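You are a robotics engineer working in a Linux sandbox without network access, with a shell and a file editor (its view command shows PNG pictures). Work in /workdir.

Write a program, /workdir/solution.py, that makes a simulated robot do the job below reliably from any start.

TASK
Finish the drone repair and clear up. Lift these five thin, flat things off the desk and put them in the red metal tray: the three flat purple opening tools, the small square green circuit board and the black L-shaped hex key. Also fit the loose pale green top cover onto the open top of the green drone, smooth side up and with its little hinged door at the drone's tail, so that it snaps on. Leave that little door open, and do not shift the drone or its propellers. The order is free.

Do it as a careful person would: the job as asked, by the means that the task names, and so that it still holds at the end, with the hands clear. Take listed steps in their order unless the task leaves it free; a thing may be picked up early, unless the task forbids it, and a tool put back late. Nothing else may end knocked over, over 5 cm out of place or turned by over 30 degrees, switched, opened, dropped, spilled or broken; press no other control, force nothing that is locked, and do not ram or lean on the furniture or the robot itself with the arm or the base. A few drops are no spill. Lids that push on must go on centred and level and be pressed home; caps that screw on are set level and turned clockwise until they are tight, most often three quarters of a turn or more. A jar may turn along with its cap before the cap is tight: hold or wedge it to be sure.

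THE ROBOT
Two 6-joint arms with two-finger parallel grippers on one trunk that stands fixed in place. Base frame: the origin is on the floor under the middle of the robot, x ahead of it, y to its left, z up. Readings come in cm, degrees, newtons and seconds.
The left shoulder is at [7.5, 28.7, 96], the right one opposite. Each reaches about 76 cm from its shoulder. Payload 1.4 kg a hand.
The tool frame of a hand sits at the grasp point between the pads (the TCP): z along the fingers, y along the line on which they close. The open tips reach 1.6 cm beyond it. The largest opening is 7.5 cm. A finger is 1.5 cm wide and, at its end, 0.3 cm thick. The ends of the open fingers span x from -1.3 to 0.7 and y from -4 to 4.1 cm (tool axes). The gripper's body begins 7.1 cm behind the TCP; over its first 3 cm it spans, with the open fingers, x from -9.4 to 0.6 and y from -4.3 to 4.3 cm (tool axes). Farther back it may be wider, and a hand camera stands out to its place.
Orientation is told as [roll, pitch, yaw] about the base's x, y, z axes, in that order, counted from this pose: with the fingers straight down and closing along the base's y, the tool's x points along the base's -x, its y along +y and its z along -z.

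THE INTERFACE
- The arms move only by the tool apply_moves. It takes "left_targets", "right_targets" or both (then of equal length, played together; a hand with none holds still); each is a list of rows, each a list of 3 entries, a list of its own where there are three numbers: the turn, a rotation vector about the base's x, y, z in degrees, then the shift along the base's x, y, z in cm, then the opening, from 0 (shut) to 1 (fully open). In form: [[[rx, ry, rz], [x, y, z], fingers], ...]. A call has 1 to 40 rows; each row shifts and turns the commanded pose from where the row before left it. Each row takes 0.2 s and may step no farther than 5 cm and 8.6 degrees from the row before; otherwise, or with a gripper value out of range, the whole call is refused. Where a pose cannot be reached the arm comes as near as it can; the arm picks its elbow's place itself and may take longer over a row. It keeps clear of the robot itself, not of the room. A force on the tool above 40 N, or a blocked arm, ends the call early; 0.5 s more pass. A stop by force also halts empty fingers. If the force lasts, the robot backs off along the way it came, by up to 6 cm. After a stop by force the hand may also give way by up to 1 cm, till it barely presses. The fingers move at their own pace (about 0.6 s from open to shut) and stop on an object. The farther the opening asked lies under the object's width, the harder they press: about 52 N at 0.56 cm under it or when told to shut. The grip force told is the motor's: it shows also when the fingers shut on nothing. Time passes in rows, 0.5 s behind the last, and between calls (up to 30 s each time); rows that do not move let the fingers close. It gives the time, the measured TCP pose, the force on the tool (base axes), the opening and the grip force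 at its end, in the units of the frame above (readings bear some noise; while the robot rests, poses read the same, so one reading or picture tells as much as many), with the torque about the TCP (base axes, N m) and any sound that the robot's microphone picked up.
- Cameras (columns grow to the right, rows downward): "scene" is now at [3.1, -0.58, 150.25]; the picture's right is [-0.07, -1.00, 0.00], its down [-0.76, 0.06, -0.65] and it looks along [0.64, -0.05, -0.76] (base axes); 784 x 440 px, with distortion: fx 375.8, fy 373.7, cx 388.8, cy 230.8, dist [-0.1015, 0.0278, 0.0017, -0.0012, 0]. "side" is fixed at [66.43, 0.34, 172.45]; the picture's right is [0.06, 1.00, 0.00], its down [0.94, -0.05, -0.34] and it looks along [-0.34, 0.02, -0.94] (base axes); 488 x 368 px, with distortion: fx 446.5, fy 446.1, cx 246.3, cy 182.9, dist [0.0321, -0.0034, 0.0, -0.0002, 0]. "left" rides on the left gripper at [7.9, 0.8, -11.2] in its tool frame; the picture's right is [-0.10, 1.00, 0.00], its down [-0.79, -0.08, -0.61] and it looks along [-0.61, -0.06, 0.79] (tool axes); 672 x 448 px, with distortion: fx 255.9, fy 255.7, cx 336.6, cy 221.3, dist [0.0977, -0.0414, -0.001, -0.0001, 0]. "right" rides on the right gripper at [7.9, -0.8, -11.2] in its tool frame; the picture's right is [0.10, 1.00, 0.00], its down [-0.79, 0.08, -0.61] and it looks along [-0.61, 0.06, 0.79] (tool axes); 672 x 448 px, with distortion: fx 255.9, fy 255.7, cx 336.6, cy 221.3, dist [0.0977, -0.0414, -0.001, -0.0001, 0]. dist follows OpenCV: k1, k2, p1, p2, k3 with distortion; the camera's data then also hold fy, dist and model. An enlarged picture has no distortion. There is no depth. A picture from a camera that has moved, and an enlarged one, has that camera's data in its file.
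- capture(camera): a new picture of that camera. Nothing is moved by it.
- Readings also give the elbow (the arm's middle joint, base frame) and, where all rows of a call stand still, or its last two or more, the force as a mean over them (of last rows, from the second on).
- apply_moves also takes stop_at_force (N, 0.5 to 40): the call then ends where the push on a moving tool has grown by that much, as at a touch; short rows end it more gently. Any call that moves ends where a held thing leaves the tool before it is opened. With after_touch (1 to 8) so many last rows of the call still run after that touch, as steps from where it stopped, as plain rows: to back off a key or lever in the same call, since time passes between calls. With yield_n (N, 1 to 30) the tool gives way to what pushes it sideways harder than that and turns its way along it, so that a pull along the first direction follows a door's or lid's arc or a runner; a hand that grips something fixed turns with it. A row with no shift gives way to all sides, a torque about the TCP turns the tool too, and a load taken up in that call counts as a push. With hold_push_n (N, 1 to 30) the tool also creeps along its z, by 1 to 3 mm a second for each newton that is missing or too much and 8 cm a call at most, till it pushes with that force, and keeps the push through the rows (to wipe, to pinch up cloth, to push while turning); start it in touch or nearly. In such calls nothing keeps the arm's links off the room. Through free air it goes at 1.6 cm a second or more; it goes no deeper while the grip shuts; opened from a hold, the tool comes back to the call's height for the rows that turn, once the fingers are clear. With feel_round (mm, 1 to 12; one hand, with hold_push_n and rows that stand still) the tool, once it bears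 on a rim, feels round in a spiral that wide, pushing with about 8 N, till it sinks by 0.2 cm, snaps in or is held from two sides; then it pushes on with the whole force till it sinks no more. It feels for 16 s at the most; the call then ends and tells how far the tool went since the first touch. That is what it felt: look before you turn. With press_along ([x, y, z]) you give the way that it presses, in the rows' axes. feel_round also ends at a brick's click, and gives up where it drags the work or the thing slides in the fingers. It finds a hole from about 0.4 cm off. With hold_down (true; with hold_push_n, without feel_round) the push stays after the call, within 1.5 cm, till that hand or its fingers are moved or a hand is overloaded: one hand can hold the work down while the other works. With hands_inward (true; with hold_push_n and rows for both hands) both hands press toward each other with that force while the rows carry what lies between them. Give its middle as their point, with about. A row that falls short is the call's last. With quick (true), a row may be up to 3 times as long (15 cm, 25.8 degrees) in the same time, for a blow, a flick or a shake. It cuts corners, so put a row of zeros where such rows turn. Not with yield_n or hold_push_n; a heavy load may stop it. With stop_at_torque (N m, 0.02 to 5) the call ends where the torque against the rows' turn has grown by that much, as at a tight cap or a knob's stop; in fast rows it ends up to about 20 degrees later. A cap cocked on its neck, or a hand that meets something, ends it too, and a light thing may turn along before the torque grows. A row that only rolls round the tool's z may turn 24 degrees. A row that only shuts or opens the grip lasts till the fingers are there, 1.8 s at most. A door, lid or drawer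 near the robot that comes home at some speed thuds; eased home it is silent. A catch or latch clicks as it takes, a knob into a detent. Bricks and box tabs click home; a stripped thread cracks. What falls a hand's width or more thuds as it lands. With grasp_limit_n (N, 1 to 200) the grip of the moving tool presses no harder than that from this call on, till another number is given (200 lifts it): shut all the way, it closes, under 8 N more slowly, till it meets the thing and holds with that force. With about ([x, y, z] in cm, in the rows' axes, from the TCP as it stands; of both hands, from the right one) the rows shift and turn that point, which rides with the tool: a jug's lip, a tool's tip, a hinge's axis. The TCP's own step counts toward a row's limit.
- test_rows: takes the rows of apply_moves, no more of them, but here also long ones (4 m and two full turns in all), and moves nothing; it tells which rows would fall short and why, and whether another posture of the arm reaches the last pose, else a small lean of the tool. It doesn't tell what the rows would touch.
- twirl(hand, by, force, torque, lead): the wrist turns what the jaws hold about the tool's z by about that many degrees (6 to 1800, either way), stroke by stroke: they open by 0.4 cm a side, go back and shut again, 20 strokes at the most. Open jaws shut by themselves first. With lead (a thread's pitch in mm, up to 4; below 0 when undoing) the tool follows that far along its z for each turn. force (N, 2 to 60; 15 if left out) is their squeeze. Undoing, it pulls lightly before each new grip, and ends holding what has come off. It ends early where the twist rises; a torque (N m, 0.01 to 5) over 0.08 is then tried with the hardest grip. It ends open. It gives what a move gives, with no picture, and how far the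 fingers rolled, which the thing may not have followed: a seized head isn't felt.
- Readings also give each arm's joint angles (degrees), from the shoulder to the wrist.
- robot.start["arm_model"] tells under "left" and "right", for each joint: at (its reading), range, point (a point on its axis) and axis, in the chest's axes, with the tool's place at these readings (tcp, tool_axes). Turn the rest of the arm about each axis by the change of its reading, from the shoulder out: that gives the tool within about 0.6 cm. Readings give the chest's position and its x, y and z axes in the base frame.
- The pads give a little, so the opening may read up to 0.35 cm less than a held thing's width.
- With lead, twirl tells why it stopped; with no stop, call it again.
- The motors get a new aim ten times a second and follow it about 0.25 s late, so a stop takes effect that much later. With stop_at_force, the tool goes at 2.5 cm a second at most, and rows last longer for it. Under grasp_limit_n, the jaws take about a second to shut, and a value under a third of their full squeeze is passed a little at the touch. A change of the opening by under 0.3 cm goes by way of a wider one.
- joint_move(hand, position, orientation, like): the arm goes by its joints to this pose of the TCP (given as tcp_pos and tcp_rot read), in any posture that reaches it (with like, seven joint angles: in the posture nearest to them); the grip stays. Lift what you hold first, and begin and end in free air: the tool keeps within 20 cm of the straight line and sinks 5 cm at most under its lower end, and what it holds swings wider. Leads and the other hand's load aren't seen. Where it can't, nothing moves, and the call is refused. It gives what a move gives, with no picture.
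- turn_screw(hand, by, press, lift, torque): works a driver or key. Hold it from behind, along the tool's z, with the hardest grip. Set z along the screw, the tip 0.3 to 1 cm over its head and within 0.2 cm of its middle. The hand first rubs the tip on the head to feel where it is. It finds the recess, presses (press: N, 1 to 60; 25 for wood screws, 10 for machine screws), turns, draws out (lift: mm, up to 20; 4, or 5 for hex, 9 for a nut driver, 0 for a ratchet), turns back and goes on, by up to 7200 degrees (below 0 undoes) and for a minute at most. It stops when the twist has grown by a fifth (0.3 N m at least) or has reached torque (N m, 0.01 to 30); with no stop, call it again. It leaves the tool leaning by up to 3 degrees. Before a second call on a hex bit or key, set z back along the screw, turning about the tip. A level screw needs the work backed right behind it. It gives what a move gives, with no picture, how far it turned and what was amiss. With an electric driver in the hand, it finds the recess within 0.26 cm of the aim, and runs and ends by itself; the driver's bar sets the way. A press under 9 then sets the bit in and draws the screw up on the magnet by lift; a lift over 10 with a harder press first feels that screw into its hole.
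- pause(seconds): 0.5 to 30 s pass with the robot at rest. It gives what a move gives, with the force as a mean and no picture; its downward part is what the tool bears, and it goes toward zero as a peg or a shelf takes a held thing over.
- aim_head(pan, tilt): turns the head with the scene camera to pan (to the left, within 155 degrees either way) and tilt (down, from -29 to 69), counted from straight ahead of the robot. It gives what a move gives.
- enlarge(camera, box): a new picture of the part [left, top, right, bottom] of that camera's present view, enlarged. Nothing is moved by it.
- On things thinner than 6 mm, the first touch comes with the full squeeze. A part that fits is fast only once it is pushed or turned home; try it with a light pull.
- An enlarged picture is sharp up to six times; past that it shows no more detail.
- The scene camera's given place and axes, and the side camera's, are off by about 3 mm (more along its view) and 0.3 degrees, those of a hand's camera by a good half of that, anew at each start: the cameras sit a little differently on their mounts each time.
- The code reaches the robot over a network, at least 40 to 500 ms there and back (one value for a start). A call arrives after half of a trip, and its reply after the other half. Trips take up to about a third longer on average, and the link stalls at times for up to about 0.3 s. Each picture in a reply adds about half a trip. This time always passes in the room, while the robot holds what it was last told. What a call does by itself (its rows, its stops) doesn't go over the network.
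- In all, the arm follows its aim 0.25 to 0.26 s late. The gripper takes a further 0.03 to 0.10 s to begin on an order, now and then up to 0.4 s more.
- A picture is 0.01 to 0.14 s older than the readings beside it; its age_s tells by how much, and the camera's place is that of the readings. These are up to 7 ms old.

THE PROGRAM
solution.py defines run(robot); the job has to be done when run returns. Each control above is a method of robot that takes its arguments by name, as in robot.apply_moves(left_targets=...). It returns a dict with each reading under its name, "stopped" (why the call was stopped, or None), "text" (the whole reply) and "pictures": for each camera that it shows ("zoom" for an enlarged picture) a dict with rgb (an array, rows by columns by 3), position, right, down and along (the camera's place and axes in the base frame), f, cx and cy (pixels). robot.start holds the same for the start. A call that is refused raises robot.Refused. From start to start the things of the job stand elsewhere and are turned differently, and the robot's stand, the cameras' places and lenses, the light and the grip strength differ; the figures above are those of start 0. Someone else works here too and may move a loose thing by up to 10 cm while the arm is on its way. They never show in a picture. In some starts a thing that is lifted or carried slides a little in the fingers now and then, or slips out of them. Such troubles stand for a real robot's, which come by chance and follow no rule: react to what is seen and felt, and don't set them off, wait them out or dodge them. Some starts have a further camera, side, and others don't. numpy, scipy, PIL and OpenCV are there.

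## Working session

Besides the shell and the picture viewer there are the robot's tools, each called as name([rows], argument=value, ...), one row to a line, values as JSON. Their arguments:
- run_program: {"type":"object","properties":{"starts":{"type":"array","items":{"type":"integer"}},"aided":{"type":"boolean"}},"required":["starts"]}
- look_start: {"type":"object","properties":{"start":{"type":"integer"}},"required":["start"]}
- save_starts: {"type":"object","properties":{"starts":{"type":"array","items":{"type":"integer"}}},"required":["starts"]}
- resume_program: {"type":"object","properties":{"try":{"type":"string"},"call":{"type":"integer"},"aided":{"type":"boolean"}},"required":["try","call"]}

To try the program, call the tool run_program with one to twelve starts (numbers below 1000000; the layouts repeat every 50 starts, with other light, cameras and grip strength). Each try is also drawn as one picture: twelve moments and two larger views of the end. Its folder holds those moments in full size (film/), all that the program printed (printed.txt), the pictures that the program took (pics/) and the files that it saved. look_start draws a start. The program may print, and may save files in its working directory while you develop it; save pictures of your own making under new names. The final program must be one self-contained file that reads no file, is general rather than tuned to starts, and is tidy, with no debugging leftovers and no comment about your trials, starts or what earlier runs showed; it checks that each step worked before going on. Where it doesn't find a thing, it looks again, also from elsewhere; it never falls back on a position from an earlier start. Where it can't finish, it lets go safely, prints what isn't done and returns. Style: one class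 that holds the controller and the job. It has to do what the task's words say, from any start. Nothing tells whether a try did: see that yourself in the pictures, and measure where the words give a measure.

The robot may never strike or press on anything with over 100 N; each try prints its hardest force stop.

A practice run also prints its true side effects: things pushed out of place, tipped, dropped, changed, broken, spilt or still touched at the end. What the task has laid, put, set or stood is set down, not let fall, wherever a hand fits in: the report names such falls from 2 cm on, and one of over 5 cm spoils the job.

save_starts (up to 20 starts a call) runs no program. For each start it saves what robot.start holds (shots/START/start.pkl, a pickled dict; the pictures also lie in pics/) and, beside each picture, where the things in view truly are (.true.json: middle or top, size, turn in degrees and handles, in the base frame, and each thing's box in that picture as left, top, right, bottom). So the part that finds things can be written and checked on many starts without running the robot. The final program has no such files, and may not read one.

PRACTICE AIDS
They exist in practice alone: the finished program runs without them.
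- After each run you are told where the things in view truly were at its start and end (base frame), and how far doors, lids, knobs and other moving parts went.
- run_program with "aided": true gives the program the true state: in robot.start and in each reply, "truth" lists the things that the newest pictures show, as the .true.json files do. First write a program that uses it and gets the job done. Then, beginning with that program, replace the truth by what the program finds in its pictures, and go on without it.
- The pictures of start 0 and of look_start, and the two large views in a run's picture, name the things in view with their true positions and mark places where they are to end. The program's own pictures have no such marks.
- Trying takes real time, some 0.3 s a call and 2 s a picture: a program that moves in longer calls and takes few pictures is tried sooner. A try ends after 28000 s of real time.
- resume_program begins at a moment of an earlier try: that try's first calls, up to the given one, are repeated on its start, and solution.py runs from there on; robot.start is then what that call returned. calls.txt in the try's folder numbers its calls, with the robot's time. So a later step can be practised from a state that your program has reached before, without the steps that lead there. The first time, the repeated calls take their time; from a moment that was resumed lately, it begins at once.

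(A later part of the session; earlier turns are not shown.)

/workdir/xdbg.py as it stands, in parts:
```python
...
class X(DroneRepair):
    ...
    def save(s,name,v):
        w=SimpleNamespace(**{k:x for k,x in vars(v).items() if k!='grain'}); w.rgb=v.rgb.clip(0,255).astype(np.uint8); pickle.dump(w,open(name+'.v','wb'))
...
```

View /workdir/runs/049_start126/film.png

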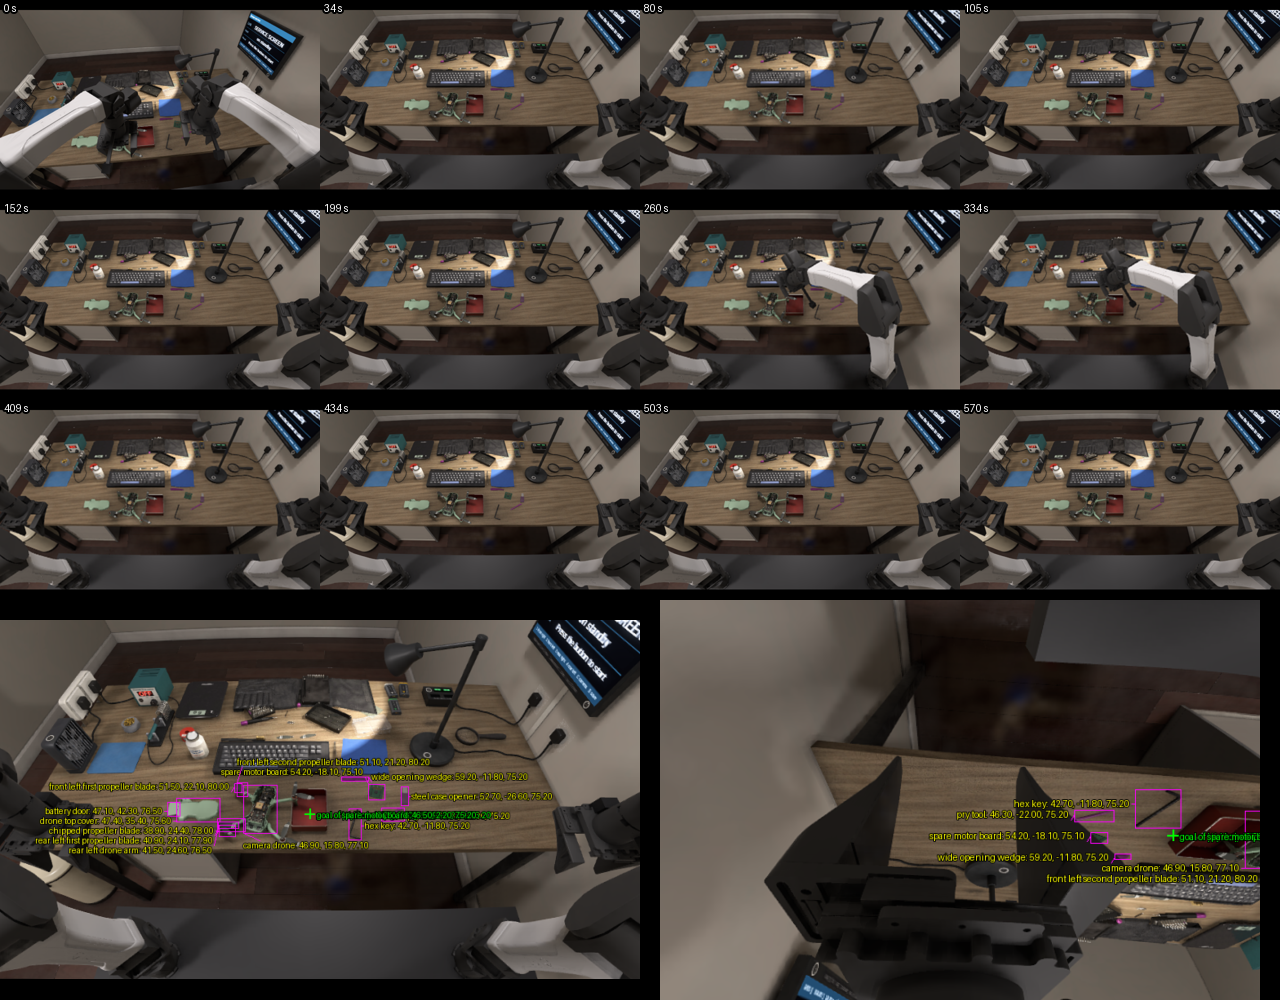

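```bash
cd /workdir; python3 - <<'E'
from PIL import Image
import json
d='runs/049_start126/pics/'
ims=[Image.open(d+n) for n in ('016_right.png','018_right.png','005_scene.png')]
W=Image.new('RGB',(1344,448+440))
W.paste(ims[0],(0,0));W.paste(ims[1],(672,0));W.paste(ims[2],(0,448));W.save('tmp/m.png')
print(open(d+'016_right.json').read()[:700])
E
head -22 runs/049_start126/calls.txt | cut -c1-250; ls runs/049_start126; cat src/a_head.py; cat xdbg.py
```

```text
{"position": [37.2, -6.26, 96.5], "right": [-0.6851, 0.7263, -0.0554], "down": [0.2399, 0.2969, 0.9243], "along": [0.6877, 0.62, -0.3776], "f": 255.9, "cx": 336.6, "cy": 221.3, "fy": 255.7, "dist": [0.0977, -0.0414, -0.001, -0.0001, 0], "model": "radial", "age_s": 0.025}
1 3.9 s apply_moves
2 7.3 s apply_moves
3 8.6 s aim_head
4 8.6 s capture
5 8.8 s enlarge
6 8.9 s enlarge
7 9.1 s enlarge
8 9.2 s enlarge
9 9.4 s enlarge
10 9.6 s enlarge
11 9.7 s enlarge
12 9.9 s enlarge
13 21.5 s apply_moves
14 21.6 s capture
15 24.0 s pause
16 24.1 s capture
17 27.7 s pause
18 32.8 s apply_moves
19 33.9 s aim_head
20 34.0 s capture
21 34.1 s enlarge
22 34.3 s enlarge
calls.txt
chart00.v
chart01.v
chart02.v
chart03.v
chart04.v
chart05.v
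chart06.v
chart07.v
chart08.v
chart09.v
chart10.v
chart11.v
chart12.v
chart13.v
chart14.v
chart15.v
chart16.v
chart17.v
chart18.v
chart19.v
chart20.v
chart21.v
chart22.v
chart23.v
film
film.png
log.txt
pics
printed.txt
solution.py
"""Fit the top cover on the drone and clear five flat things from the desk into the red tray.

The head camera maps the desk. The hands find their true pose on that map by the
grain of the wood, which makes up for the error in the joints' readings.
Lengths are in cm, angles in degrees, and poses are 4 x 4 matrices.
"""
import re
from itertools import chain, product
from types import SimpleNamespace

import cv2
import numpy as np
from scipy.ndimage import gaussian_filter1d
from scipy.optimize import least_squares, minimize
from scipy.spatial.transform import Rotation

DESK = 75.0                                   # height of the desk
MAP_CORNER = np.array([74.0, 58.0])           # far left corner of the map
MAP_SHAPE = (1000, 2320)
MAP_CELL = 0.05
WOOD = np.array([140.0, 115.0, 85.0])         # the colour that the desk is balanced to
DOWN = np.diag([-1.0, 1.0, -1.0])             # tool axes with the fingers straight down


def changed(record, **fields):
    return SimpleNamespace(**{**vars(record), **fields})


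# ---------------------------------------------------------------- poses

def pose(position=(0, 0, 0), turn=np.eye(3)):
    matrix = np.eye(4)
    matrix[:3, :3], matrix[:3, 3] = turn, position
    return matrix


def euler(axes, angles):
    return Rotation.from_euler(axes, angles, degrees=True).as_matrix()


def flat_pose(x, y, yaw, z=DESK):
    return pose((x, y, z), euler("z", yaw))


def apply(matrix, points):
    return np.asarray(points, float) @ matrix[:3, :3].T + matrix[:3, 3]


def inverse(matrix):
    return pose(-matrix[:3, :3].T @ matrix[:3, 3], matrix[:3, :3].T)


def turn_vector(turn):
    return Rotation.from_matrix(turn).as_rotvec(degrees=True)


def yaw_of(matrix):
    return np.degrees(np.arctan2(matrix[1, 0], matrix[0, 0]))


def wrap(angle, period=360):
    return (angle + period / 2) % period - period / 2


def nudged(matrix, step):
    """The pose shifted by step[:3] and turned by step[3:] about its own origin."""
    turn = Rotation.from_rotvec(step[3:], degrees=True).as_matrix()
    return pose(matrix[:3, 3] + step[:3], turn @ matrix[:3, :3])


def raised(matrix, height):
    return pose((0, 0, height)) @ matrix


def difference(goal, now):
    """The step that nudged() needs to get from now to goal."""
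    return np.r_[goal[:3, 3] - now[:3, 3], turn_vector(goal[:3, :3] @ now[:3, :3].T)]


def distance(goal, now):
    """How far apart two poses are, ten degrees counting as a cm."""
    return np.linalg.norm(difference(goal, now) * [1, 1, 1, 0.1, 0.1, 0.1])


def median_pose(poses):
    return nudged(poses[0], np.median([difference(other, poses[0]) for other in poses], axis=0))



import pickle, time
np.set_printoptions(precision=2,suppress=True,linewidth=170)
def pp(T): return ' '.join('%.2f'%x for x in T[:3,3])+' | '+' '.join('%.1f'%x for x in Rotation.from_matrix(T[:3,:3]).as_euler('xyz',degrees=True))
def tp(T):
    a=Rotation.from_matrix(T[:3,:3]@DOWN).as_euler('ZYX',degrees=True); return ' '.join('%.2f'%x for x in apply(T,(0,0,TIP)))+' h%.0f t%.0f s%.0f'%(a[0],-a[1],a[2])
def fmt(x):
    if isinstance(x,np.ndarray) and x.shape==(4,4): return '['+pp(x)+']'
    if isinstance(x,SimpleNamespace):
        if x.shift is not None: return 'SLIDE '+tp(x.tool)+' by '+str(x.shift)
        if not hasattr(x,'end'): return tp(x.tool)
        return '%s op%.1f cost %.1f/%.1f -> %s'%(tp(x.tool),x.opening,x.cost,x.total,tp(x.end))
    if isinstance(x,(float,np.floating)): return '%.2f'%x
    return str(x)
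class X(DroneRepair):
    n=0
    def save(s,name,v):
        w=SimpleNamespace(**{k:x for k,x in vars(v).items() if k!='grain'}); w.rgb=v.rgb.clip(0,255).astype(np.uint8); pickle.dump(w,open(name+'.v','wb'))
    def note(s,*a):
        with open('log.txt','a') as f: print('%4.0f L%02d'%(s.state['t'],s.n),*[fmt(x) for x in a],file=f)
    def survey(s):
        super().survey(); s.save('chart%02d'%s.n,s.chart)
    def look(s,h):
        before=s.tool(h); s.n+=1
        v=super().look(h); v.tool=s.tool(h); v.joints=s.joints(h); v.before=before; v.held=s.held and dict(vars(s.held)); v.tray=s.tray; v.drone=s.drone; v.loose=dict(s.loose); v.width=s.width(h); v.hand=h
        s.save('l%02d'%s.n,v); return v
    def send(s,h,*a,**k):
        try: super().send(h,*a,**k)
        finally:
            if s.state.get('heard') or s.state['stopped']: s.note('EVENT',s.state.get('heard'),s.state['stopped'],tp(s.tool(h)))
def run(robot):
    t=time.process_time(); s=X(robot); s.run(); print('snapped',s.snapped,'t',s.state['t'],'cpu %.0f'%(time.process_time()-t))
def _drag(s,h,shift):
    a=s.tool(h); d=DroneRepair.drag(s,h,shift); s.note('drag',shift,d,tp(a),'->',tp(s.tool(h)),'lag',s.lag[h]); return d
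X.drag=_drag
```

View /workdir/tmp/m.png

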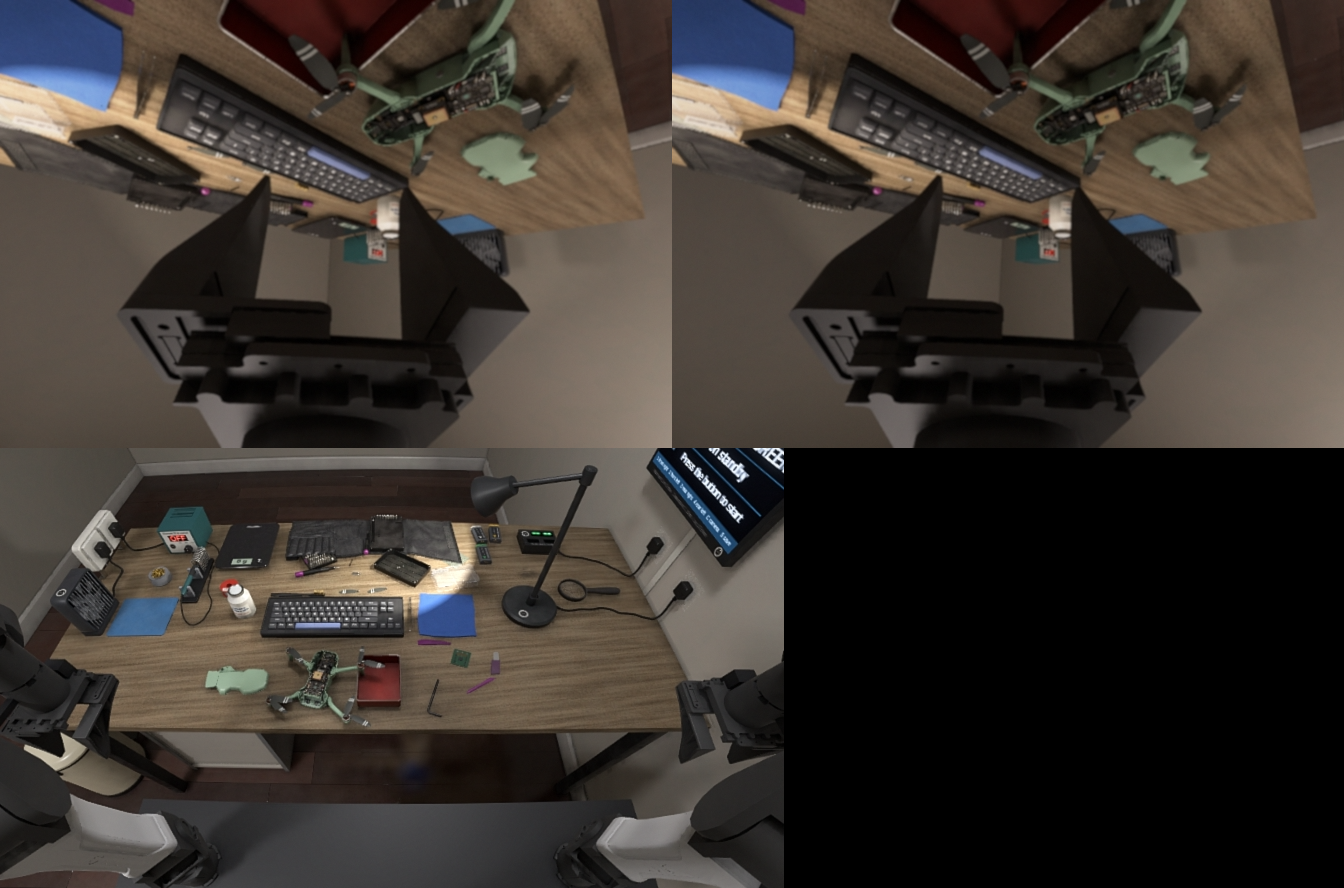

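```bash
cd /workdir; cat src/e_arm.py; sed -n 270,456p src/g_job.py; grep -n "def over" -A22 src/f_plan.py
```

```text
# ---------------------------------------------------------------- arms

LEAST_BEND = 40                                            # of the elbow; a straighter arm is unsteady


def make_arm(start, hand):
    model, chest = start["arm_model"][hand], np.array(start["chest position"])
    axes = np.array(model["axis"], float)
    used = np.linalg.norm(axes, axis=1) > 0.5
    tool = Rotation.from_matrix(np.array(model["tool_axes"]).T).as_matrix()
    ranges = np.array(model["range"], float)[used]
    ranges[2, 0] = LEAST_BEND
    return SimpleNamespace(used=used, at=np.array(model["at"])[used], range=ranges,
                           points=np.array(model["point"])[used] + chest, tool=pose(model["tcp"] + chest, tool),
                           axes=axes[used] / np.linalg.norm(axes[used], axis=1, keepdims=True))


def forward(arm, joints):
    """Tool poses for rows of joint angles, and each joint's axis and a point on it."""
    joints = np.atleast_2d(joints)
    frame, axes, points = np.tile(np.eye(4), (len(joints), 1, 1)), [], []
    for angles, at, axis, point in zip(joints.T, arm.at, arm.axes, arm.points):
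        axes.append(frame[:, :3, :3] @ axis)
        points.append(frame[:, :3, :3] @ point + frame[:, :3, 3])
        link = np.tile(np.eye(4), (len(joints), 1, 1))
        link[:, :3, :3] = Rotation.from_rotvec((angles - at)[:, None] * axis, degrees=True).as_matrix()
        link[:, :3, 3] = point - link[:, :3, :3] @ point
        frame = frame @ link
    return frame @ arm.tool, np.stack(axes, 1), np.stack(points, 1)


def solve(arm, goals, near=None, margin=3.0, lever=20):
    """Joint angles for tool poses, and which of them are within reach. Turns count as arcs of the lever."""
    goals = np.reshape(goals, (-1, 4, 4))
    low, high = (arm.range + (margin, -margin)).T
    if near is None:
        bearing = np.degrees(np.arctan2(goals[:, 1, 3] - arm.points[0, 1], goals[:, 0, 3] - arm.points[0, 0]))
        yaw = np.degrees(np.arctan2(-goals[:, 0, 1], goals[:, 1, 1]))
        joints = np.tile([0, 45, 75, 50, 90, 0.0], (len(goals), 1))
        joints[:, 0] = arm.axes[0, 2] * bearing
        joints[:, 5] = np.clip(-arm.axes[0, 2] * wrap(yaw - bearing), -110, 110)
    else:
        joints = near + np.zeros((len(goals), 6))
    misses, busy = np.full(len(goals), np.inf), np.arange(len(goals))
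    for count in range(30):
        tools, axes, points = forward(arm, joints[busy])
        turn = Rotation.from_matrix(goals[busy, :3, :3] @ tools[:, :3, :3].transpose(0, 2, 1)).as_rotvec()
        error = np.c_[goals[busy, :3, 3] - tools[:, :3, 3], lever * turn]
        rates = np.concatenate([np.cross(axes, tools[:, None, :3, 3] - points), lever * axes], 2)
        for _ in range(2):                                 # the second time without joints that stand at a stop
            step = np.linalg.solve(rates @ rates.transpose(0, 2, 1) + np.eye(6), rates @ error[..., None])[..., 0]
            rates[np.where(step > 0, joints[busy] >= high, joints[busy] <= low)] = 0
        joints[busy] = np.clip(joints[busy] + np.degrees(step).clip(-20, 20), low, high)
        miss = np.linalg.norm(error, axis=1)
        gaining = (miss > 0.003) & ((count < 6) | (miss < 0.97 * misses[busy]))
        misses[busy] = miss
        busy = busy[gaining]
        if not len(busy):
            break
    return joints, misses < 0.05


def calibrated(arm, sightings):
    """The arm with its joints' zeros set to fit pairs of read angles and true tool poses."""
    joints = np.array([angles for angles, _ in sightings])
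    truth = np.array([tool for _, tool in sightings])

    def misses(offsets):
        tools = forward(arm, joints + offsets)[0]
        turns = turn_vector(truth[:, :3, :3] @ tools[:, :3, :3].transpose(0, 2, 1))
        return np.r_[(truth - tools)[:, :3, 3].ravel(), 0.3 * turns.ravel(), 0.2 * offsets]

    return changed(arm, at=arm.at - least_squares(misses, np.zeros(6)).x)


def route(arm, start, goal, pace):
    """Joint angles that take the tool along a straight line at about so many cm a row, leaning it if need be."""
    end = solve(arm, goal, margin=0.5)[0][0]
    first = forward(arm, start)[0][0]
    step = difference(goal, first)
    count = int(np.ceil(max(np.linalg.norm(step[:3]) / pace, np.abs(end - start).max() / 6))) + 1
    shares = np.sin(np.r_[0.3, 1:count + 1][:, None] / count * np.pi / 2) ** (2 if pace > 2 else 1)
    joints = start + shares * (end - start)
    tools = forward(arm, joints)[0]
    tools[:, :3, 3] = first[:3, 3] + shares * step[:3]
    joints = solve(arm, tools, joints, 0.5, 6)[0]
    if np.linalg.norm((forward(arm, joints)[0] - tools)[:, :3, 3], axis=1).max() > 1:
        raise RuntimeError("the way leads out of the arm's reach")
    return joints
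            held.hold = hold if score > 0.6 else held.hold
        elif score > 0.4:                                      # the drone's rim behind it can mislead a single look
            held.seen = [hold] + [earlier for earlier in held.seen[:2] if distance(earlier, hold) < 0.5]
            held.hold = median_pose(held.seen)
        else:
            raise RuntimeError("the cover is not seen in the fingers")
        return view

    def missing(self):
        return [name for name in THINGS if name not in self.stowed and not (name == "cover" and self.seated)]

    def find_on_desk(self, name, view, centres, radius):
        """The best match for a thing outside the tray; the cover may also lie on the drone."""
        view = self.without_others(outside_tray(view, self.tray), name)
        if name == "cover":
            place, score = find_cover(view, self.drone[:3, 3], 14, SEAT[2, 3]) if self.holds[name] else (None, 0)
            fit = place, 1.3 * score                           # its edge shows less against the drone
        else:
            view, fit = hiding(view, [apply(self.drone, slab((-6, 7), (-3, 3), (1, 3.5), 2))]), (None, 0)
        for centre in centres:
            if fit[1] < 0.8:
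                fit = better(fit, find_thing(name, view, centre, radius))
        if name == "cover" and self.holds[name] and fit[1] < 0.55:
            fit = better(fit, find_cover(view, centres[0], radius, 2, fit_fallen_cover))
        return fit

    def take_stock(self):
        """Find the tray, the drone and whatever is still to be moved; once nothing is, look for all five again."""
        self.survey()
        self.tray = self.find_large("tray", find_tray, "right", 0)
        if self.holds["cover"]:                                # by now it may hide the drone's rim
            self.drone = better((self.drone, 0.55), find_drone(self.chart, (47, 15), 32))[0]
        else:
            self.drone = self.find_large("drone", find_drone, "left", 15)
        self.loose, self.glimpses = {}, {}
        areas = {name: [(49, 22), (49, -24)][::1 if name == "cover" else -1] for name in self.missing() or self.stowed}
        fits = {name: self.find_on_desk(name, self.chart, areas[name], 33) for name in areas}
        for name in sorted(fits, key=lambda name: -fits[name][1]):
            place, score = fits[name]
            if score and any(np.linalg.norm((place - other)[:2, 3]) < 4 for other in self.loose.values()):
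                place, score = self.find_on_desk(name, self.chart, areas[name], 33)
            self.note('stock', name, score, place)
            if score > (0.75 if name in self.stowed else THINGS[name].sure):
                self.loose[name] = place
                self.stowed.pop(name, None)
            elif score > 0.3 and place[0, 3] < self.edge + 25 and abs(place[1, 3]) < 45:
                self.glimpses[name] = [place[:3, 3]]

    def find_large(self, name, finder, hand, middle):
        """Find the tray or the drone on the map or, failing that, with a hand high above the desk."""
        place, score = finder(self.chart, (47, middle), 32)
        for point in (place[:3, 3], (42, middle, DESK), (52, middle, DESK)):
            if score < 0.55:
                self.line(hand, over(self.arms[hand], np.add(point, (0, 0, 14))), 3.5)
                place, score = finder(self.look(hand), point, 20)
        self.note('stock', name, score, place)
        if score < 0.55:
            raise RuntimeError(f"the {name} is not in sight")
        self.park(hand)
        return place

    def search(self, name):
        """Look with the hands for a thing that the head saw only in part or not at all."""
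        tray = self.tray[:3, 3]
        points = [tray] * bool(self.holds[name]) + self.glimpses.get(name, []) + [tray + (7, 0, 0)]
        points += [np.array([self.edge + 13, y, DESK]) for y in (-20, 20, -38, 38, 0)]
        for point, turn in product(points, (0, -70, 70)):
            hand = "right" if point[1] < 10 else "left"
            goal = over(self.arms[hand], point + (0, 0, 7), turn)
            if not solve(self.arms[hand], goal)[1][0]:
                continue
            self.travel(hand, goal, FULL_OPENING)
            view = self.look(hand)
            place, score = self.find_on_desk(name, view, [point], 18)
            self.note('search', name, score, place)
            if score > THINGS[name].sure:
                self.loose[name] = place
                return
            if name != "cover" and self.holds[name] and self.search_tray(name, view):
                return
        raise RuntimeError(f"the {name} is nowhere to be seen")

    def search_tray(self, name, view):
        """Whether a thing is in the tray, beside those known to be there."""
        tray, score = fit_tray(view, self.tray)
        if score < 0.4:
            return False
        self.tray = tray
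        for other, place in self.stowed.items():
            place, score = fit_thing(other, inside_tray(view, self.tray), self.tray @ place)
            if score > 0.5:
                self.stowed[other] = inverse(self.tray) @ place
        return self.seen_in_tray(name, self.without_others(view, name, THINGS[name].colour))

    def seen_in_tray(self, name, view, expected=None):
        """Whether the view shows a thing in the tray; if so, it counts as stowed."""
        view, level = inside_tray(view, self.tray), TRAY_FLOOR + self.pile().max() / 2
        place, score = (None, 0) if expected is None else fit_thing(name, view, laid_flat(expected, DESK + level))
        if score < 0.5:
            place, score = better((place, score), find_thing(name, view, self.tray[:3, 3], 9, level))
        self.note('in tray', name, score, place if expected is None else inverse(expected) @ place)
        if score > (0.62 if expected is None else 0.35) and in_tray(self.tray, place[:3, 3]):
            self.stowed[name] = inverse(self.tray) @ place
        return name in self.stowed

    def relief(self, without=None, body=True):
        """The heights of all that stands on the desk."""
        things = [relief_of(apply(raised(place, THINGS[name].height), THINGS[name].body * (1, 1, 0.4)), 0.3)
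                  for name, place in self.loose.items() if name != without]
        walls = relief_of(tray_walls(self.tray), 0.2)
        return np.max([self.clutter, drone_relief(self.drone, body), walls, *things], 0)

    def pile(self):
        """The heights of what lies in the tray."""
        pile = np.zeros_like(self.clutter)
        for name, place in self.stowed.items():
            body = apply(self.tray @ place, THINGS[name].body)
            body[:, 2] = DESK + pile[cells_of(body)].max() + THINGS[name].height
            pile = np.maximum(pile, relief_of(body, 0.4))
        return pile

    # ------------------------------------------------------------ picking up

    def pinches(self, hand, name, place):
        levels = ceilings(self.relief(name, body=on_desk(place)))
        return pinch_options(name, place, self.arms[hand], levels, self.edge, self.holds[name])

    def plan_for_tray(self, hand, name, place):
        """The pinch that also lets the thing be laid in the tray most easily."""
        options, best = self.pinches(hand, name, place), SimpleNamespace(total=np.inf)
        if not options:
            return None
        levels, pile, berths = ceilings(self.relief(name)), self.pile(), berths_in(self.tray, self.arms[hand], step=1.2)
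        for option in options[:30]:
            if option.cost + 1.5 > best.total:
                break
            cost, end = best_berth(name, option.hold, option.width, berths, self.tray, levels, pile)
            if option.cost + cost < best.total:
                best = changed(option, end=end, total=option.cost + cost)
        return best if best.total < np.inf else None

    def plan_for_drone(self, hand, name, place, turns=(30, -30, 60, -60)):
        """The pinch that also lets the cover be set on the drone most easily, or else be laid down turned."""
        options, arm = self.pinches(hand, name, place), self.arms[hand]
        hemmed_in = tightness(ceilings(self.relief(name)), [place], THINGS[name].body)[0] > MARGIN_COSTS[2]
        if not options or on_desk(place) and hemmed_in:
            return None
        levels = ceilings(self.relief(name, body=False))
        points = gripper_points(options[0].width, options[0].width + RELEASE)

        def cheapest(goals):
            choices = [(option, goal @ inverse(option.hold), option.cost + cost)
                       for goal, cost in goals for option in options]
            ends = np.array([end for _, end, _ in choices])
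            costs = strain(arm, ends) + 2 * tightness(levels, ends, points) + [cost for _, _, cost in choices]
            option, end, _ = choices[costs.argmin()]
            return changed(option, end=end, total=costs.min()) if costs.min() < np.inf else None

        if not on_desk(place):
            return cheapest([(self.homes[name], 0)])
        seats = [(self.drone @ SEAT @ pose((0, 0, 0.045 * abs(roll)), euler("x", roll)), (roll / 1.4) ** 2)
                 for roll in (0, 2.5, -2.5, 5, -5)]           # a slight lean lengthens the reach
        plan = cheapest(seats)
        for turned in (place @ flat_pose(0, 0, turn, 0) for turn in turns):
            if not plan and self.plan_for_drone(hand, name, turned, ()):
                plan = cheapest([(turned, 0)])
        return plan

    def plan_slide(self, hand, name, planner):
        """The slide after which the thing is most easily pinched; failing that, one that brings it some way out."""
        place, ranked = self.loose[name], []
        for slide in slide_options(name, place, self.arms[hand], self.relief(name), self.edge, self.holds[name],
                                   slide_headings(name, place, self.drone)):
            pinches = self.pinches(hand, name, pose(slide.shift) @ place)
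            cost = slide.cost + 0.15 * np.linalg.norm(slide.shift) - slide.gain
            ranked.append((cost + min([pinch.cost for pinch in pinches] + [10]), bool(pinches), slide))
        ranked.sort(key=lambda entry: entry[0])
        freeing = (slide for _, free, slide in ranked if free and planner(hand, name, pose(slide.shift) @ place))
        return next(chain(freeing, (slide for _, _, slide in ranked if slide.gain > 1)), None)

    def plan(self, name):
        """How to pinch a thing or, where it is hemmed in, how to slide it; with the nearer hand if that can."""
        place, planner = self.loose[name], self.plan_for_drone if name == "cover" else self.plan_for_tray
        for hand in ("left", "right") if name == "cover" or place[1, 3] > 20 else ("right", "left"):
            self.get_bearings(hand)
            plan = planner(hand, name, place) or on_desk(place) and self.plan_slide(hand, name, planner)
            if plan:
150:def over(arm, point, turn=0):
151-    """The most upright pose in which an arm easily reaches a point with its fingertips."""
152-    heading = np.degrees(np.arctan2(*(point - arm.points[0])[1::-1])) + turn
153-    tools = np.array([tool_pose(point, heading, tilt) for tilt in (0, 10, 20, 30, 40)])
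154-    return tools[np.r_[strain(arm, tools)[:-1] < 1, True].argmax()]
155-
156-
157-def repeats(hold, tried):
158-    return sum(distance(hold, earlier) < 0.7 for earlier in tried)
159-
160-
161-def pinch_options(name, place, arm, levels, edge, tried):
162-    """Ways to pinch a thing where it lies, the best first; holds that were tried before come later."""
163-    thing, options, level = THINGS[name], [], laid_flat(place, DESK)
164-    perch = np.eye(4) if on_desk(place) else place @ inverse(level)
165-    for rank, (x, y, direction, width) in enumerate(thing.pinches):
166-        point = apply(level, (x, y, 0))
167-        tilts = TILTS[:-1] if name == "cover" else TILTS
168-        ways = list(product(heading_of(place, direction) + np.array([0, 180]), tilts, {0, thing.skew, -thing.skew}))
169-        lead = (thing.height / 4, 0, 0)                    # the fingers widen away from the camera
170-        tools = perch @ np.array([tool_pose(point - euler("z", way[0]) @ lead, *way) for way in ways])
171-        awkward = strain(arm, tools) + [0.2 * rank + (tilt / 25) ** 2 + 0.8 * bool(skew) for _, tilt, skew in ways]
172-        for slack in (1.8, 1.1):
```

```bash
cd /workdir; cat src/c_shapes.py; cat src/d_things.py; cat t22.py
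```

```text
# ---------------------------------------------------------------- shapes
# The drone and its cover are described with x toward the nose, y to the left and z above the desk.

DRONE_RIM = [
    [(-6.01, -3.26, 2.7), (-4.48, -3.34, 2.8), (-3.47, -2.32, 3.11), (0.42, -2.35, 3.12)],
    [(2.9, -3.14, 3.36), (4.14, -2.99, 3.51), (5.37, -2.84, 3.51), (6.05, -2.47, 3.5), (6.71, -1.8, 3.55),
     (6.81, -1.14, 3.54), (6.9, 1.0, 3.55), (6.67, 1.94, 3.58), (6.04, 2.64, 3.57), (5.47, 2.96, 3.57),
     (4.18, 3.16, 3.48), (2.93, 3.33, 3.33)],
    [(0.39, 2.6, 3.11), (-1.37, 2.31, 3.11), (-3.38, 2.27, 3.11), (-4.44, 3.33, 2.83), (-5.78, 3.24, 2.74)],
    [(-5.46, 1.92, 3.29), (-5.51, -1.78, 3.31)]]
DRONE_ARMS = [[(2.1, 3.3, 3.1), (4.2, 8.4, 3.5)], [(2.1, -3.3, 3.1), (4.2, -8.4, 3.5)],
              [(-4.7, 3.9, 1.6), (-8.4, 8.8, 1.7)], [(-4.5, -3.9, 1.6), (-8.2, -8.9, 1.7)]]
DRONE_MOTORS = [[(4.35, 8.8, 4.7), (4.4, 9.0, 0.3)], [(4.35, -8.8, 4.7), (4.4, -9.0, 0.3)],
                [(-8.57, 8.95, 2.6), (-8.57, 8.95, 1.7)], [(-8.32, -9.17, 2.6), (-8.32, -9.17, 1.7)]]
DRONE_BLADES = [[(4.5, 9.2, 5.1), (1.5, 4.8, 5.0)], [(4.7, 8.3, 5.3), (1.1, 4.1, 5.2)],
                [(4.3, -8.6, 5.2), (9.3, -8.0, 5.1)], [(4.9, -9.3, 5.2), (4.8, -14.5, 5.1)],
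                [(-8.0, 9.2, 3.1), (-7.6, 3.7, 3.0)], [(-8.7, 8.6, 3.1), (-10.7, 3.9, 3.1)],
                [(-8.4, -9.0, 3.1), (-3.0, -9.6, 3.0)], [(-8.0, -9.9, 3.1), (-9.2, -15.0, 3.0)]]
COVER_EDGE = [
    [(-5.79, -2.05, 0.48), (-4.85, -3.42, 0.1), (-3.74, -3.44, 0.1), (-2.53, -2.34, 0.27), (-1.32, -2.34, 0.21),
     (-0.33, -2.53, 0.2), (0.76, -3.56, 0.14), (2.56, -3.47, 0.06), (4.2, -3.06, 0.12), (5.79, -2.19, 0.25),
     (6.26, -1.0, 0.33), (6.24, 0.69, 0.4), (6.05, 2.3, 0.42), (4.97, 3.15, 0.4), (2.6, 3.48, 0.37),
     (0.8, 3.5, 0.42), (-0.18, 2.54, 0.37)],
    [(-0.01, 3.17, 0.45), (-2.43, 3.23, 0.48), (-3.74, 4.51, 0.49), (-5.25, 4.4, 0.46)]]
COVER_DOOR = [[(-6.01, 2.38, 1.48), (-6.59, 2.55, 1.53), (-8.41, 2.51, 1.67), (-8.65, 2.35, 1.62),
               (-8.49, -1.6, 1.54), (-8.36, -2.11, 1.45), (-6.57, -1.91, 1.38), (-6.13, -1.82, 1.36)]]
COVER_OUTLINE = COVER_EDGE + COVER_DOOR
COVER_FROM_TAIL = [                           # its silhouette as seen from low behind
    [(-5.75, -2.14, 0.47), (-4.84, -3.45, 0.1), (-3.29, -3.22, 0.6), (-1.47, -2.28, 0.63), (-0.47, -2.48, 0.3),
     (0.83, -3.59, 0.14), (3.17, -3.28, 0.38), (4.96, -2.66, 0.59), (5.73, -1.42, 1.04), (6.28, 1.61, 0.97),
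     (5.66, 2.91, 0.74), (4.06, 3.24, 0.52), (2.38, 3.48, 0.37), (0.9, 3.54, 0.42), (0.28, 3.08, 0.44)],
    [(-0.15, 3.16, 0.44), (-2.3, 3.24, 0.44), (-3.51, 4.53, 0.53), (-5.15, 4.45, 0.43)],
    [(-7.66, 2.53, 1.53), (-8.24, 2.62, 1.59), (-8.59, 2.3, 1.33), (-8.62, 0.15, 1.29), (-8.45, -1.89, 1.24),
     (-8.12, -2.08, 1.51), (-6.69, -1.93, 1.4)]]
TRAY_HALF = np.array([6.15, 4.94])            # to the middle of the rim
TRAY_HEIGHT = 3.35
TRAY_FLOOR = 0.2
TRAY_RIM = [[(a * x, a * y, TRAY_HEIGHT) for x, y in side] for a in (1, -1)
            for side in (((TRAY_HALF[0], -4), (TRAY_HALF[0], 4)), ((5.2, TRAY_HALF[1]), (-5.2, TRAY_HALF[1])))]


def trace(lines, step=0.25):
    """Points along polylines, and the direction of the line at each."""
    points, directions = [], []
    for line in lines:
        line = np.array(line, float)
        for start, span in zip(line, np.diff(line, axis=0)):
            length = np.linalg.norm(span)
            count = max(1, round(length / step))
            points += [start + span * (i + 0.5) / count for i in range(count)]
            directions += [span / length] * count
    return np.array(points), np.array(directions)


def slab(xs, ys, zs, step=0.5):
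    """Points that fill a box."""
    axes = [np.linspace(low, high, 1 + int(np.ceil((high - low) / step))) for low, high in (xs, ys, zs)]
    return np.stack(np.meshgrid(*axes, indexing="ij"), -1).reshape(-1, 3)


def colours(rgb, on_red=False):
    """Masks of the colours that matter, in a picture balanced to the wood. The tray dims them."""
    r, g, b = np.moveaxis(np.log(cv2.GaussianBlur(rgb, (0, 0), 1.0).clip(0) + 5), -1, 0)
    dark = (np.maximum(r, g) < 4.0) & (g - r > -0.4)
    thin = cv2.morphologyEx(b - r, cv2.MORPH_TOPHAT, np.ones((11, 11), np.uint8))
    return {"steel": (thin > 0.1) & (g < 4.5) & (g - r > -0.7) & (b - g < 0.1),
            "pale": (g - r > 0.02) & (g - r < 0.24) & (b - g < -0.1) & (g > 4.0),
            "green": (g - r > -0.03) & (b - g < -0.02) & (on_red | (g > 3.5)),
            "purple": (r - g > 0.13) & (b - g > 0.1 * (r - g)) & (r > (3.2 if on_red else 3.5)),
            "red": (g - r < -0.55) & (b - g < 0.08) & (r > 3.4),
            "blue": (b - r > 0.3) & (g > r),
            "wood": (np.abs(g - r + 0.2) < 0.1) & (np.abs(b - g + 0.3) < 0.12) & (r > 4.2),
            "grey": dark | (np.abs(g - r) < 0.17) & (np.abs(b - g) < 0.19),
            "dark": dark}


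def greenness(rgb):
    return rgb[..., 1] - 0.82 * rgb[..., 0]


def whiteness(rgb):
    return 0.5 * np.ascontiguousarray(rgb[..., 2])


def best_match(top, layers, yaws, radius):
    """The flat pose at which points agree best with colour masks; layers are (colour, points, weight)."""
    height = top.pose[2, 3] - top.lens[0, 0] * top.cell
    half = int(radius / top.cell)
    best = (-np.inf, None)
    for yaw in yaws:
        kernels = {colour: np.zeros((2 * half + 1, 2 * half + 1), np.float32) for colour, _, _ in layers}
        for colour, points, weight in layers:
            cells = np.round(half - (points @ euler("z", yaw).T)[:, :2] / top.cell).astype(int)
            np.add.at(kernels[colour], (cells[:, 0], cells[:, 1]), weight / len(cells))
        score = sum(cv2.filter2D(top.masks[colour], -1, kernel, borderType=cv2.BORDER_CONSTANT)
                    for colour, kernel in kernels.items())
        _, value, _, pixel = cv2.minMaxLoc(score)
        if value > best[0]:
            best = (value, flat_pose(*to_world(top, [pixel], height)[0, :2], yaw))
    return best


def colour_masks(view, centre, radius, height, shrink=3):
    """Soft colour masks of a part of the desk as seen from above, in cells of shrink mm."""
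    fine = patch([view], centre, radius, 0.1, DESK + height)
    seen = cv2.erode(np.uint8(fine.seen), np.ones((3, 3), np.uint8)) > 0
    masks = {colour: cv2.GaussianBlur((mask & seen).astype(np.float32), (0, 0), 0.55 * shrink + 0.3)
             for colour, mask in dict(colours(fine.rgb, view.on_red), seen=seen).items()}
    return SimpleNamespace(masks={colour: mask[::shrink, ::shrink].copy() for colour, mask in masks.items()},
                           lens=fine.lens / [[shrink], [shrink], [1]], dist=fine.dist, pose=fine.pose,
                           cell=0.1 * shrink)


def better(*fits):
    """Of pairs of a pose and its score, the best."""
    return max(fits, key=lambda fit: fit[1])


def find_line(view, image, points, directions, reach, ridge):
    """Where a ridge or a falling edge crosses each point's normal: pixel, normal in 1/cm, strength."""
    pixels = project(view, points)
    along = project(view, points + 0.05 * directions) - pixels
    along /= np.linalg.norm(along, axis=1, keepdims=True) + 1e-9
    normal = np.c_[-along[:, 1], along[:, 0]]
    scale = view.lens[0, 0] / apply(inverse(view.pose), points)[:, 2:]
    steps = np.arange(-reach - 0.1, reach + 0.105, 0.01)
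    across = pixels[:, None] + (normal * scale)[:, None] * steps[:, None]
    profile = np.mean([sample(image, across + (side * along * scale)[:, None]) for side in (-0.06, 0, 0.06)], 0)
    if ridge:
        response = -40 * gaussian_filter1d(profile, 4, order=2, mode="nearest")
    else:
        response = -7.5 * gaussian_filter1d(profile, 3, order=1, mode="nearest")
    response = np.nan_to_num(response)[:, 10:-10]
    peak, strength = response.argmax(1), response.max(1)
    strength[(peak == 0) | (peak == response.shape[1] - 1) | np.isnan(profile).any(1)] = 0
    return pixels + normal * scale * steps[10:-10][peak, None], normal / scale, strength


def fit_lines(views, lines, feature, ridge, guess, stiffness, reaches=(0.5, 0.3, 0.15, 0.1), all_round=True):
    """Fit the pose of polylines to the views. Also gives the share of them that the pictures bear out."""
    model, model_directions = trace(lines)
    images = [feature(view.rgb) if view.hidden is None else np.where(view.hidden, np.float32("nan"), feature(view.rgb))
              for view in views]
    step = np.zeros(6)
    for reach in reaches:
        now = nudged(guess, step)
        points, directions = apply(now, model), model_directions @ now[:3, :3].T
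        found, expected = [], 0
        for view, image in zip(views, images):
            pixels, normals, strength = find_line(view, image, points, directions, reach, ridge)
            sight = view.pose[:3, 3] - points
            facing = np.sum(np.cross(directions, now[:3, 2]) * sight, 1) / np.linalg.norm(sight, axis=1)
            shown = (all_round | (facing > -0.35)) & ~np.isnan(sample(image, project(view, points)))
            use = shown & (strength > 3)
            found.append((view, model[use], pixels[use], normals[use]))
            expected += shown.sum()

        def misses(trial):
            moved = nudged(guess, trial)
            return np.concatenate([np.sum((project(view, apply(moved, part)) - pixels) * normals, 1)
                                   for view, part, pixels, normals in found])

        def cost(trial):
            soft = max(0.025, reach / 5)
            miss = misses(trial) / soft
            return np.r_[soft * np.sign(miss) * np.sqrt(np.log1p(miss ** 2)), trial * stiffness]

        step = least_squares(cost, step, max_nfev=15).x
    return nudged(guess, step), np.sum(np.abs(misses(step)) < 0.06) / max(expected, 40)


ON_DESK = np.array([0.01, 0.01, 2, 0.3, 0.3, 0.002])       # stiffness of a fit, per cm and per degree
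NEARLY_LEVEL = np.array([0.01, 0.01, 0.1, 0.02, 0.02, 0.002])
ANY_SLANT = np.array([0.01, 0.01, 0.01, 0.002, 0.002, 0.002])


def fit_drone(views, guess, stiffness=ON_DESK, **more):
    return fit_lines(views, DRONE_RIM, greenness, True, guess, stiffness, **more)


def fit_cover(views, guess, stiffness=ON_DESK, **more):
    ahead, side, up = apply(inverse(guess), views[0].pose[:3, 3])
    from_tail = -ahead > max(1.3 * up, 3 * abs(side))
    lines = COVER_FROM_TAIL if from_tail else COVER_OUTLINE
    return fit_lines(views, lines, greenness, False, guess, stiffness, all_round=from_tail, **more)


def find_drone(view, centre, radius):
    top = colour_masks(view, centre, radius, 3.0)
    inside = slab((-4.5, 5.5), (-1.5, 1.5), (0, 0))
    beside = np.r_[slab((-2.5, 0), (4.5, 7), (0, 0)), slab((-2.5, 0), (-7, -4.5), (0, 0)),
                   slab((9, 10), (-3, 3), (0, 0))]
    layers = [("pale", trace(DRONE_RIM + DRONE_ARMS)[0], 1), ("pale", np.r_[inside, beside], -1),
              ("dark", inside, 0.4)]
    guess = best_match(top, layers, range(0, 360, 4), 13)[1]
    return better(*[fit_drone([view], guess @ flat_pose(0, 0, yaw, 0)) for yaw in (0, -3, 3, 180)])


def arms_shown(view, drone):
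    """The share of the drone's arms in view that are seen where its pose puts them."""
    pixels = project(view, apply(drone, trace(DRONE_ARMS, 0.1)[0]))
    pale = sample(np.where(view.hidden, np.float32("nan"), np.float32(colours(view.rgb)["green"])), pixels)
    return np.nansum(pale) / max(np.isfinite(pale).sum(), 30)


def cover_layers():
    points, directions = trace(COVER_OUTLINE)
    outward = np.cross(directions, (0, 0, 1))
    return [("pale", np.r_[points - 0.4 * outward, slab((-7, 5), (-1.5, 1.5), (1, 1))], 1),
            ("pale", points + 0.6 * outward, -1)]


def fit_fallen_cover(views, guess):
    """Fit the cover at whatever slant it lies: first by its colour, then by its edge."""
    layers, masks = cover_layers(), []
    for view in views:
        blur = 0.3 * view.lens[0, 0] / np.linalg.norm((view.pose - guess)[:3, 3])
        masks.append(cv2.GaussianBlur(np.where(view.hidden, np.float32(0.5), colours(view.rgb)["pale"]), (0, 0), blur))

    def placed(step):
        return guess @ nudged(np.eye(4), step * (1, 1, 1, 10, 10, 10))

    def misfit(step):
        return -sum(weight * np.nan_to_num(sample(mask, project(view, apply(placed(step), points))), nan=0.5).mean()
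                    for view, mask in zip(views, masks) for _, points, weight in layers)

    steps = [minimize(misfit, np.r_[0, 0, 0, slant, 0], method="Powell", options={"xtol": 0.05, "ftol": 0.003}).x
             for slant in ((0, 0), (0, 2.5), (0, -2.5), (2.5, 0), (-2.5, 0))]
    return better(*[fit_lines(views, COVER_OUTLINE, greenness, False, placed(step), ANY_SLANT, all_round=False)
                    for step in [np.zeros(6)] + steps])


def find_cover(view, centre, radius, height=0.0, fit=fit_cover):
    top = colour_masks(view, centre, radius, height + 0.5)
    score, guess = best_match(top, cover_layers(), range(0, 360, 5), 11)
    found, share = fit([view], raised(guess, height))
    return found, share * (score > 0.5)


def fit_tray(view, guess):
    return fit_lines([view], TRAY_RIM, whiteness, True, guess, ON_DESK, (0.9, 0.5, 0.2, 0.1))


def find_tray(view, centre, radius):
    top = colour_masks(view, centre, radius, TRAY_HEIGHT)
    rim = trace(TRAY_RIM)[0]
    layers = [("red", np.r_[rim * 0.88, slab((-5, 5), (-4, 4), (0, 0), 1.0)], 1), ("red", rim, -0.6),
              ("red", rim * 1.6, -0.3)]
    score, guess = best_match(top, layers, range(0, 180, 4), 13)
    found, share = fit_tray(view, guess)
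    if share < 0.8:                                        # shadows along its walls can pass for the rim
        shifts = product((-2.4, -1.2, 0, 1.2, 2.4), (-1.2, 0, 1.2), [0])
        found, share = better(*[fit_tray(view, pose(shift) @ guess) for shift in shifts])
    return found, share * (score > 0.3)


# ---------------------------------------------------------------- the things to be moved

def flat_thing(colour, height, outline, pinches, touches, skew=0, blade=(), rolls=False, sure=0.75):
    """A thing's description, with points that sample its shape.

    outline: the corners of its coloured part; blade: the spans of a steel part beyond that.
    pinches: places to pinch it, as x, y, the direction square to the pinch and the width there.
    touches: places to slide it by; skew: how far a pinch may lean; sure: the score at which it counts as found.
    """
    corners = np.array(outline, np.float32)
    grid = slab((-6, 6), (-4, 4), (0, 0), 0.1)
    depth = np.array([cv2.pointPolygonTest(corners, (float(x), float(y)), True) for x, y, _ in grid])
    steel = slab(*blade, (0, 0), 0.3) if blade else np.zeros((0, 3))
    ring = np.c_[corners, np.zeros(len(corners))]
    return SimpleNamespace(
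        colour=colour, height=height, pinches=pinches, touches=touches, skew=skew, blade=steel, rolls=rolls, sure=sure,
        inside=grid[(depth > 0.04) & (depth < 0.55)][::3], around=grid[np.abs(depth + 0.35) < 0.1][::3],
        body=np.r_[trace([np.r_[ring, ring[:1]]], 0.5)[0], ring, grid[depth > 0.6][::53], steel[::2]])


THINGS = {
    "hex key": flat_thing(
        colour="steel", height=0.5, skew=9, sure=0.66,
        outline=[(4.75, 3.35), (4.25, 3.35), (4.25, 0.7), (3.8, 0.25), (-4.75, 0.25), (-4.75, -0.25), (4.05, -0.25),
                 (4.75, 0.45)],
        pinches=[(1.0, 0, 0, 0.5), (-0.4, 0, 0, 0.5), (2.0, 0, 0, 0.5)], touches=[(1.0, 0), (-1.5, 0), (2.5, 0)]),
    "wedge": flat_thing(
        colour="purple", height=0.4, skew=3,
        outline=[(4.25, 0.27), (-1.8, 0.82), (-3.0, 0.75), (-4.27, 0.43), (-4.15, -1.02), (4.3, -0.27)],
        pinches=[(-2.5, 0, 0, 1.65), (-2.0, 0, 0, 1.65), (-2.9, -0.05, 0, 1.65)],
        touches=[(-2.0, 0), (0, 0), (2.0, 0)]),
    "pry tool": flat_thing(
        colour="purple", height=0.4, rolls=True,
        outline=[(4.35, 0), (3.7, 0.38), (-3.7, 0.38), (-4.35, 0), (-3.7, -0.38), (3.7, -0.38)],
        pinches=[(0, 0, 0, 0.75), (1.3, 0, 0, 0.75), (-1.3, 0, 0, 0.75)], touches=[(0, 0)]),
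    "case opener": flat_thing(
        colour="purple", height=0.4, skew=3,
        outline=[(3.2, 1.07), (-0.85, 1.07), (-0.85, -1.07), (3.55, -1.07)], blade=((-3.6, -1.0), (-0.6, 0.6)),
        pinches=[(0.6, 0, 0, 2.15), (1.6, 0, 0, 2.15)], touches=[(0.6, 0), (2.0, 0)]),
    "board": flat_thing(
        colour="green", height=0.3,
        outline=[(2.4, 2.2), (-2.4, 2.2), (-2.4, -2.2), (2.4, -2.2)],
        pinches=[(0, 0, 0, 4.4), (0, 0, 90, 4.8)], touches=[(0, 0)]),
    "cover": SimpleNamespace(
        colour="pale", height=1.3, skew=0, rolls=False, sure=0.55,
        body=np.r_[trace(COVER_OUTLINE, 0.5)[0], slab((-6, 5), (-1.5, 1.5), (1, 1), 0.8)],
        pinches=[(-1.52, 0.4, 0, 5.4)], touches=[(-1.5, 0.4)]),
}
OVER = pose(turn=np.diag([1.0, -1.0, -1.0]))               # turns a flat thing on its back


def on_desk(place):
    return place[2, 3] < DESK + 0.6 and abs(place[2, 2]) > 0.993


def laid_flat(place, height):
    return flat_pose(*place[:2, 3], yaw_of(place), height) @ (OVER if place[2, 2] < 0 else np.eye(4))


def thing_layers(name):
    thing = THINGS[name]
    layers = [(thing.colour, thing.inside, 1.0), (thing.colour, thing.around, -1.0)]
    if len(thing.blade):
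        return [(colour, points, 0.85 * weight) for colour, points, weight in layers] + [("grey", thing.blade, 0.15)]
    if name == "hex key":                                  # its short arm tells it from tweezers and cables
        return [(colour, points[part], 0.5 * weight) for colour, points, weight in layers
                for part in (points[:, 1] > 0.8, points[:, 1] <= 0.8)]
    return layers


def fit_thing(name, view, guess, visible=0.3):
    """Refine the pose of a thing. Also gives how well it matches (1 at best), if such a share is visible."""
    if name == "cover":
        return fit_cover([view], guess, NEARLY_LEVEL)
    height = guess[2, 3] - DESK + 0.3
    top, layers = colour_masks(view, guess[:3, 3], 8, height, 1), thing_layers(name)

    def placed(step):
        return nudged(guess, np.r_[step[:2], 0, 0, 0, 10 * step[2]])

    def misfit(step):
        total = weights = 0
        for colour, points, weight in layers:
            pixels = project(top, apply(raised(placed(step), 0.3), points))
            total += weight * np.nan_to_num(sample(top.masks[colour], pixels)).mean()
            weights += abs(weight) * np.nan_to_num(sample(top.masks["seen"], pixels)).mean() / 2
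        return -total / max(weights, visible) + 0.01 * np.sum(step ** 2)

    fit = minimize(misfit, np.zeros(3), method="Nelder-Mead",
                   options={"initial_simplex": np.r_[np.zeros((1, 3)), 0.25 * np.eye(3)], "xatol": 0.01})
    return placed(fit.x), -fit.fun


def find_thing(name, view, centre, radius, height=0.0):
    """Search for a thing; a flat one may lie either way up."""
    if name == "cover":
        return find_cover(view, centre, radius, height)
    top = colour_masks(view, centre, radius, height + 0.3, 2)
    symmetric = name in ("board", "pry tool")
    fits = []
    for side in (np.eye(4),) if symmetric else (np.eye(4), OVER):
        layers = [(colour, apply(side, points), weight) for colour, points, weight in thing_layers(name)]
        guess = best_match(top, layers, range(0, 180 if symmetric else 360, 6), 6.5)[1]
        fits.append(fit_thing(name, view, raised(guess, height) @ side, 0.8))
    return better(*fits)

# looks with tray and drone drawn where they are believed to be: t22.py cols scale run n...
from sv import *
import sys
ims=[]
for n in sys.argv[4:]:
    v=lv(f'runs/{sys.argv[3]}/l{int(n):02d}.v'); im=bgr(255*(v.rgb/255).clip(0,1)**0.8)
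    dots(im,v,apply(v.tray,trace(TRAY_RIM,0.6)[0]),(255,255,0)); dots(im,v,apply(v.drone,trace(DRONE_RIM+DRONE_ARMS+DRONE_BLADES,0.6)[0]),(0,0,255))
    if v.held: dots(im,v,apply(v.tool@v.held['hold'],THINGS[v.held['name']].body),(0,255,255))
    cv2.putText(im,n,(3,24),0,0.9,(0,255,255),2); ims.append(im)
mont(ims,int(sys.argv[1]),'tmp/m.png',float(sys.argv[2]))
```

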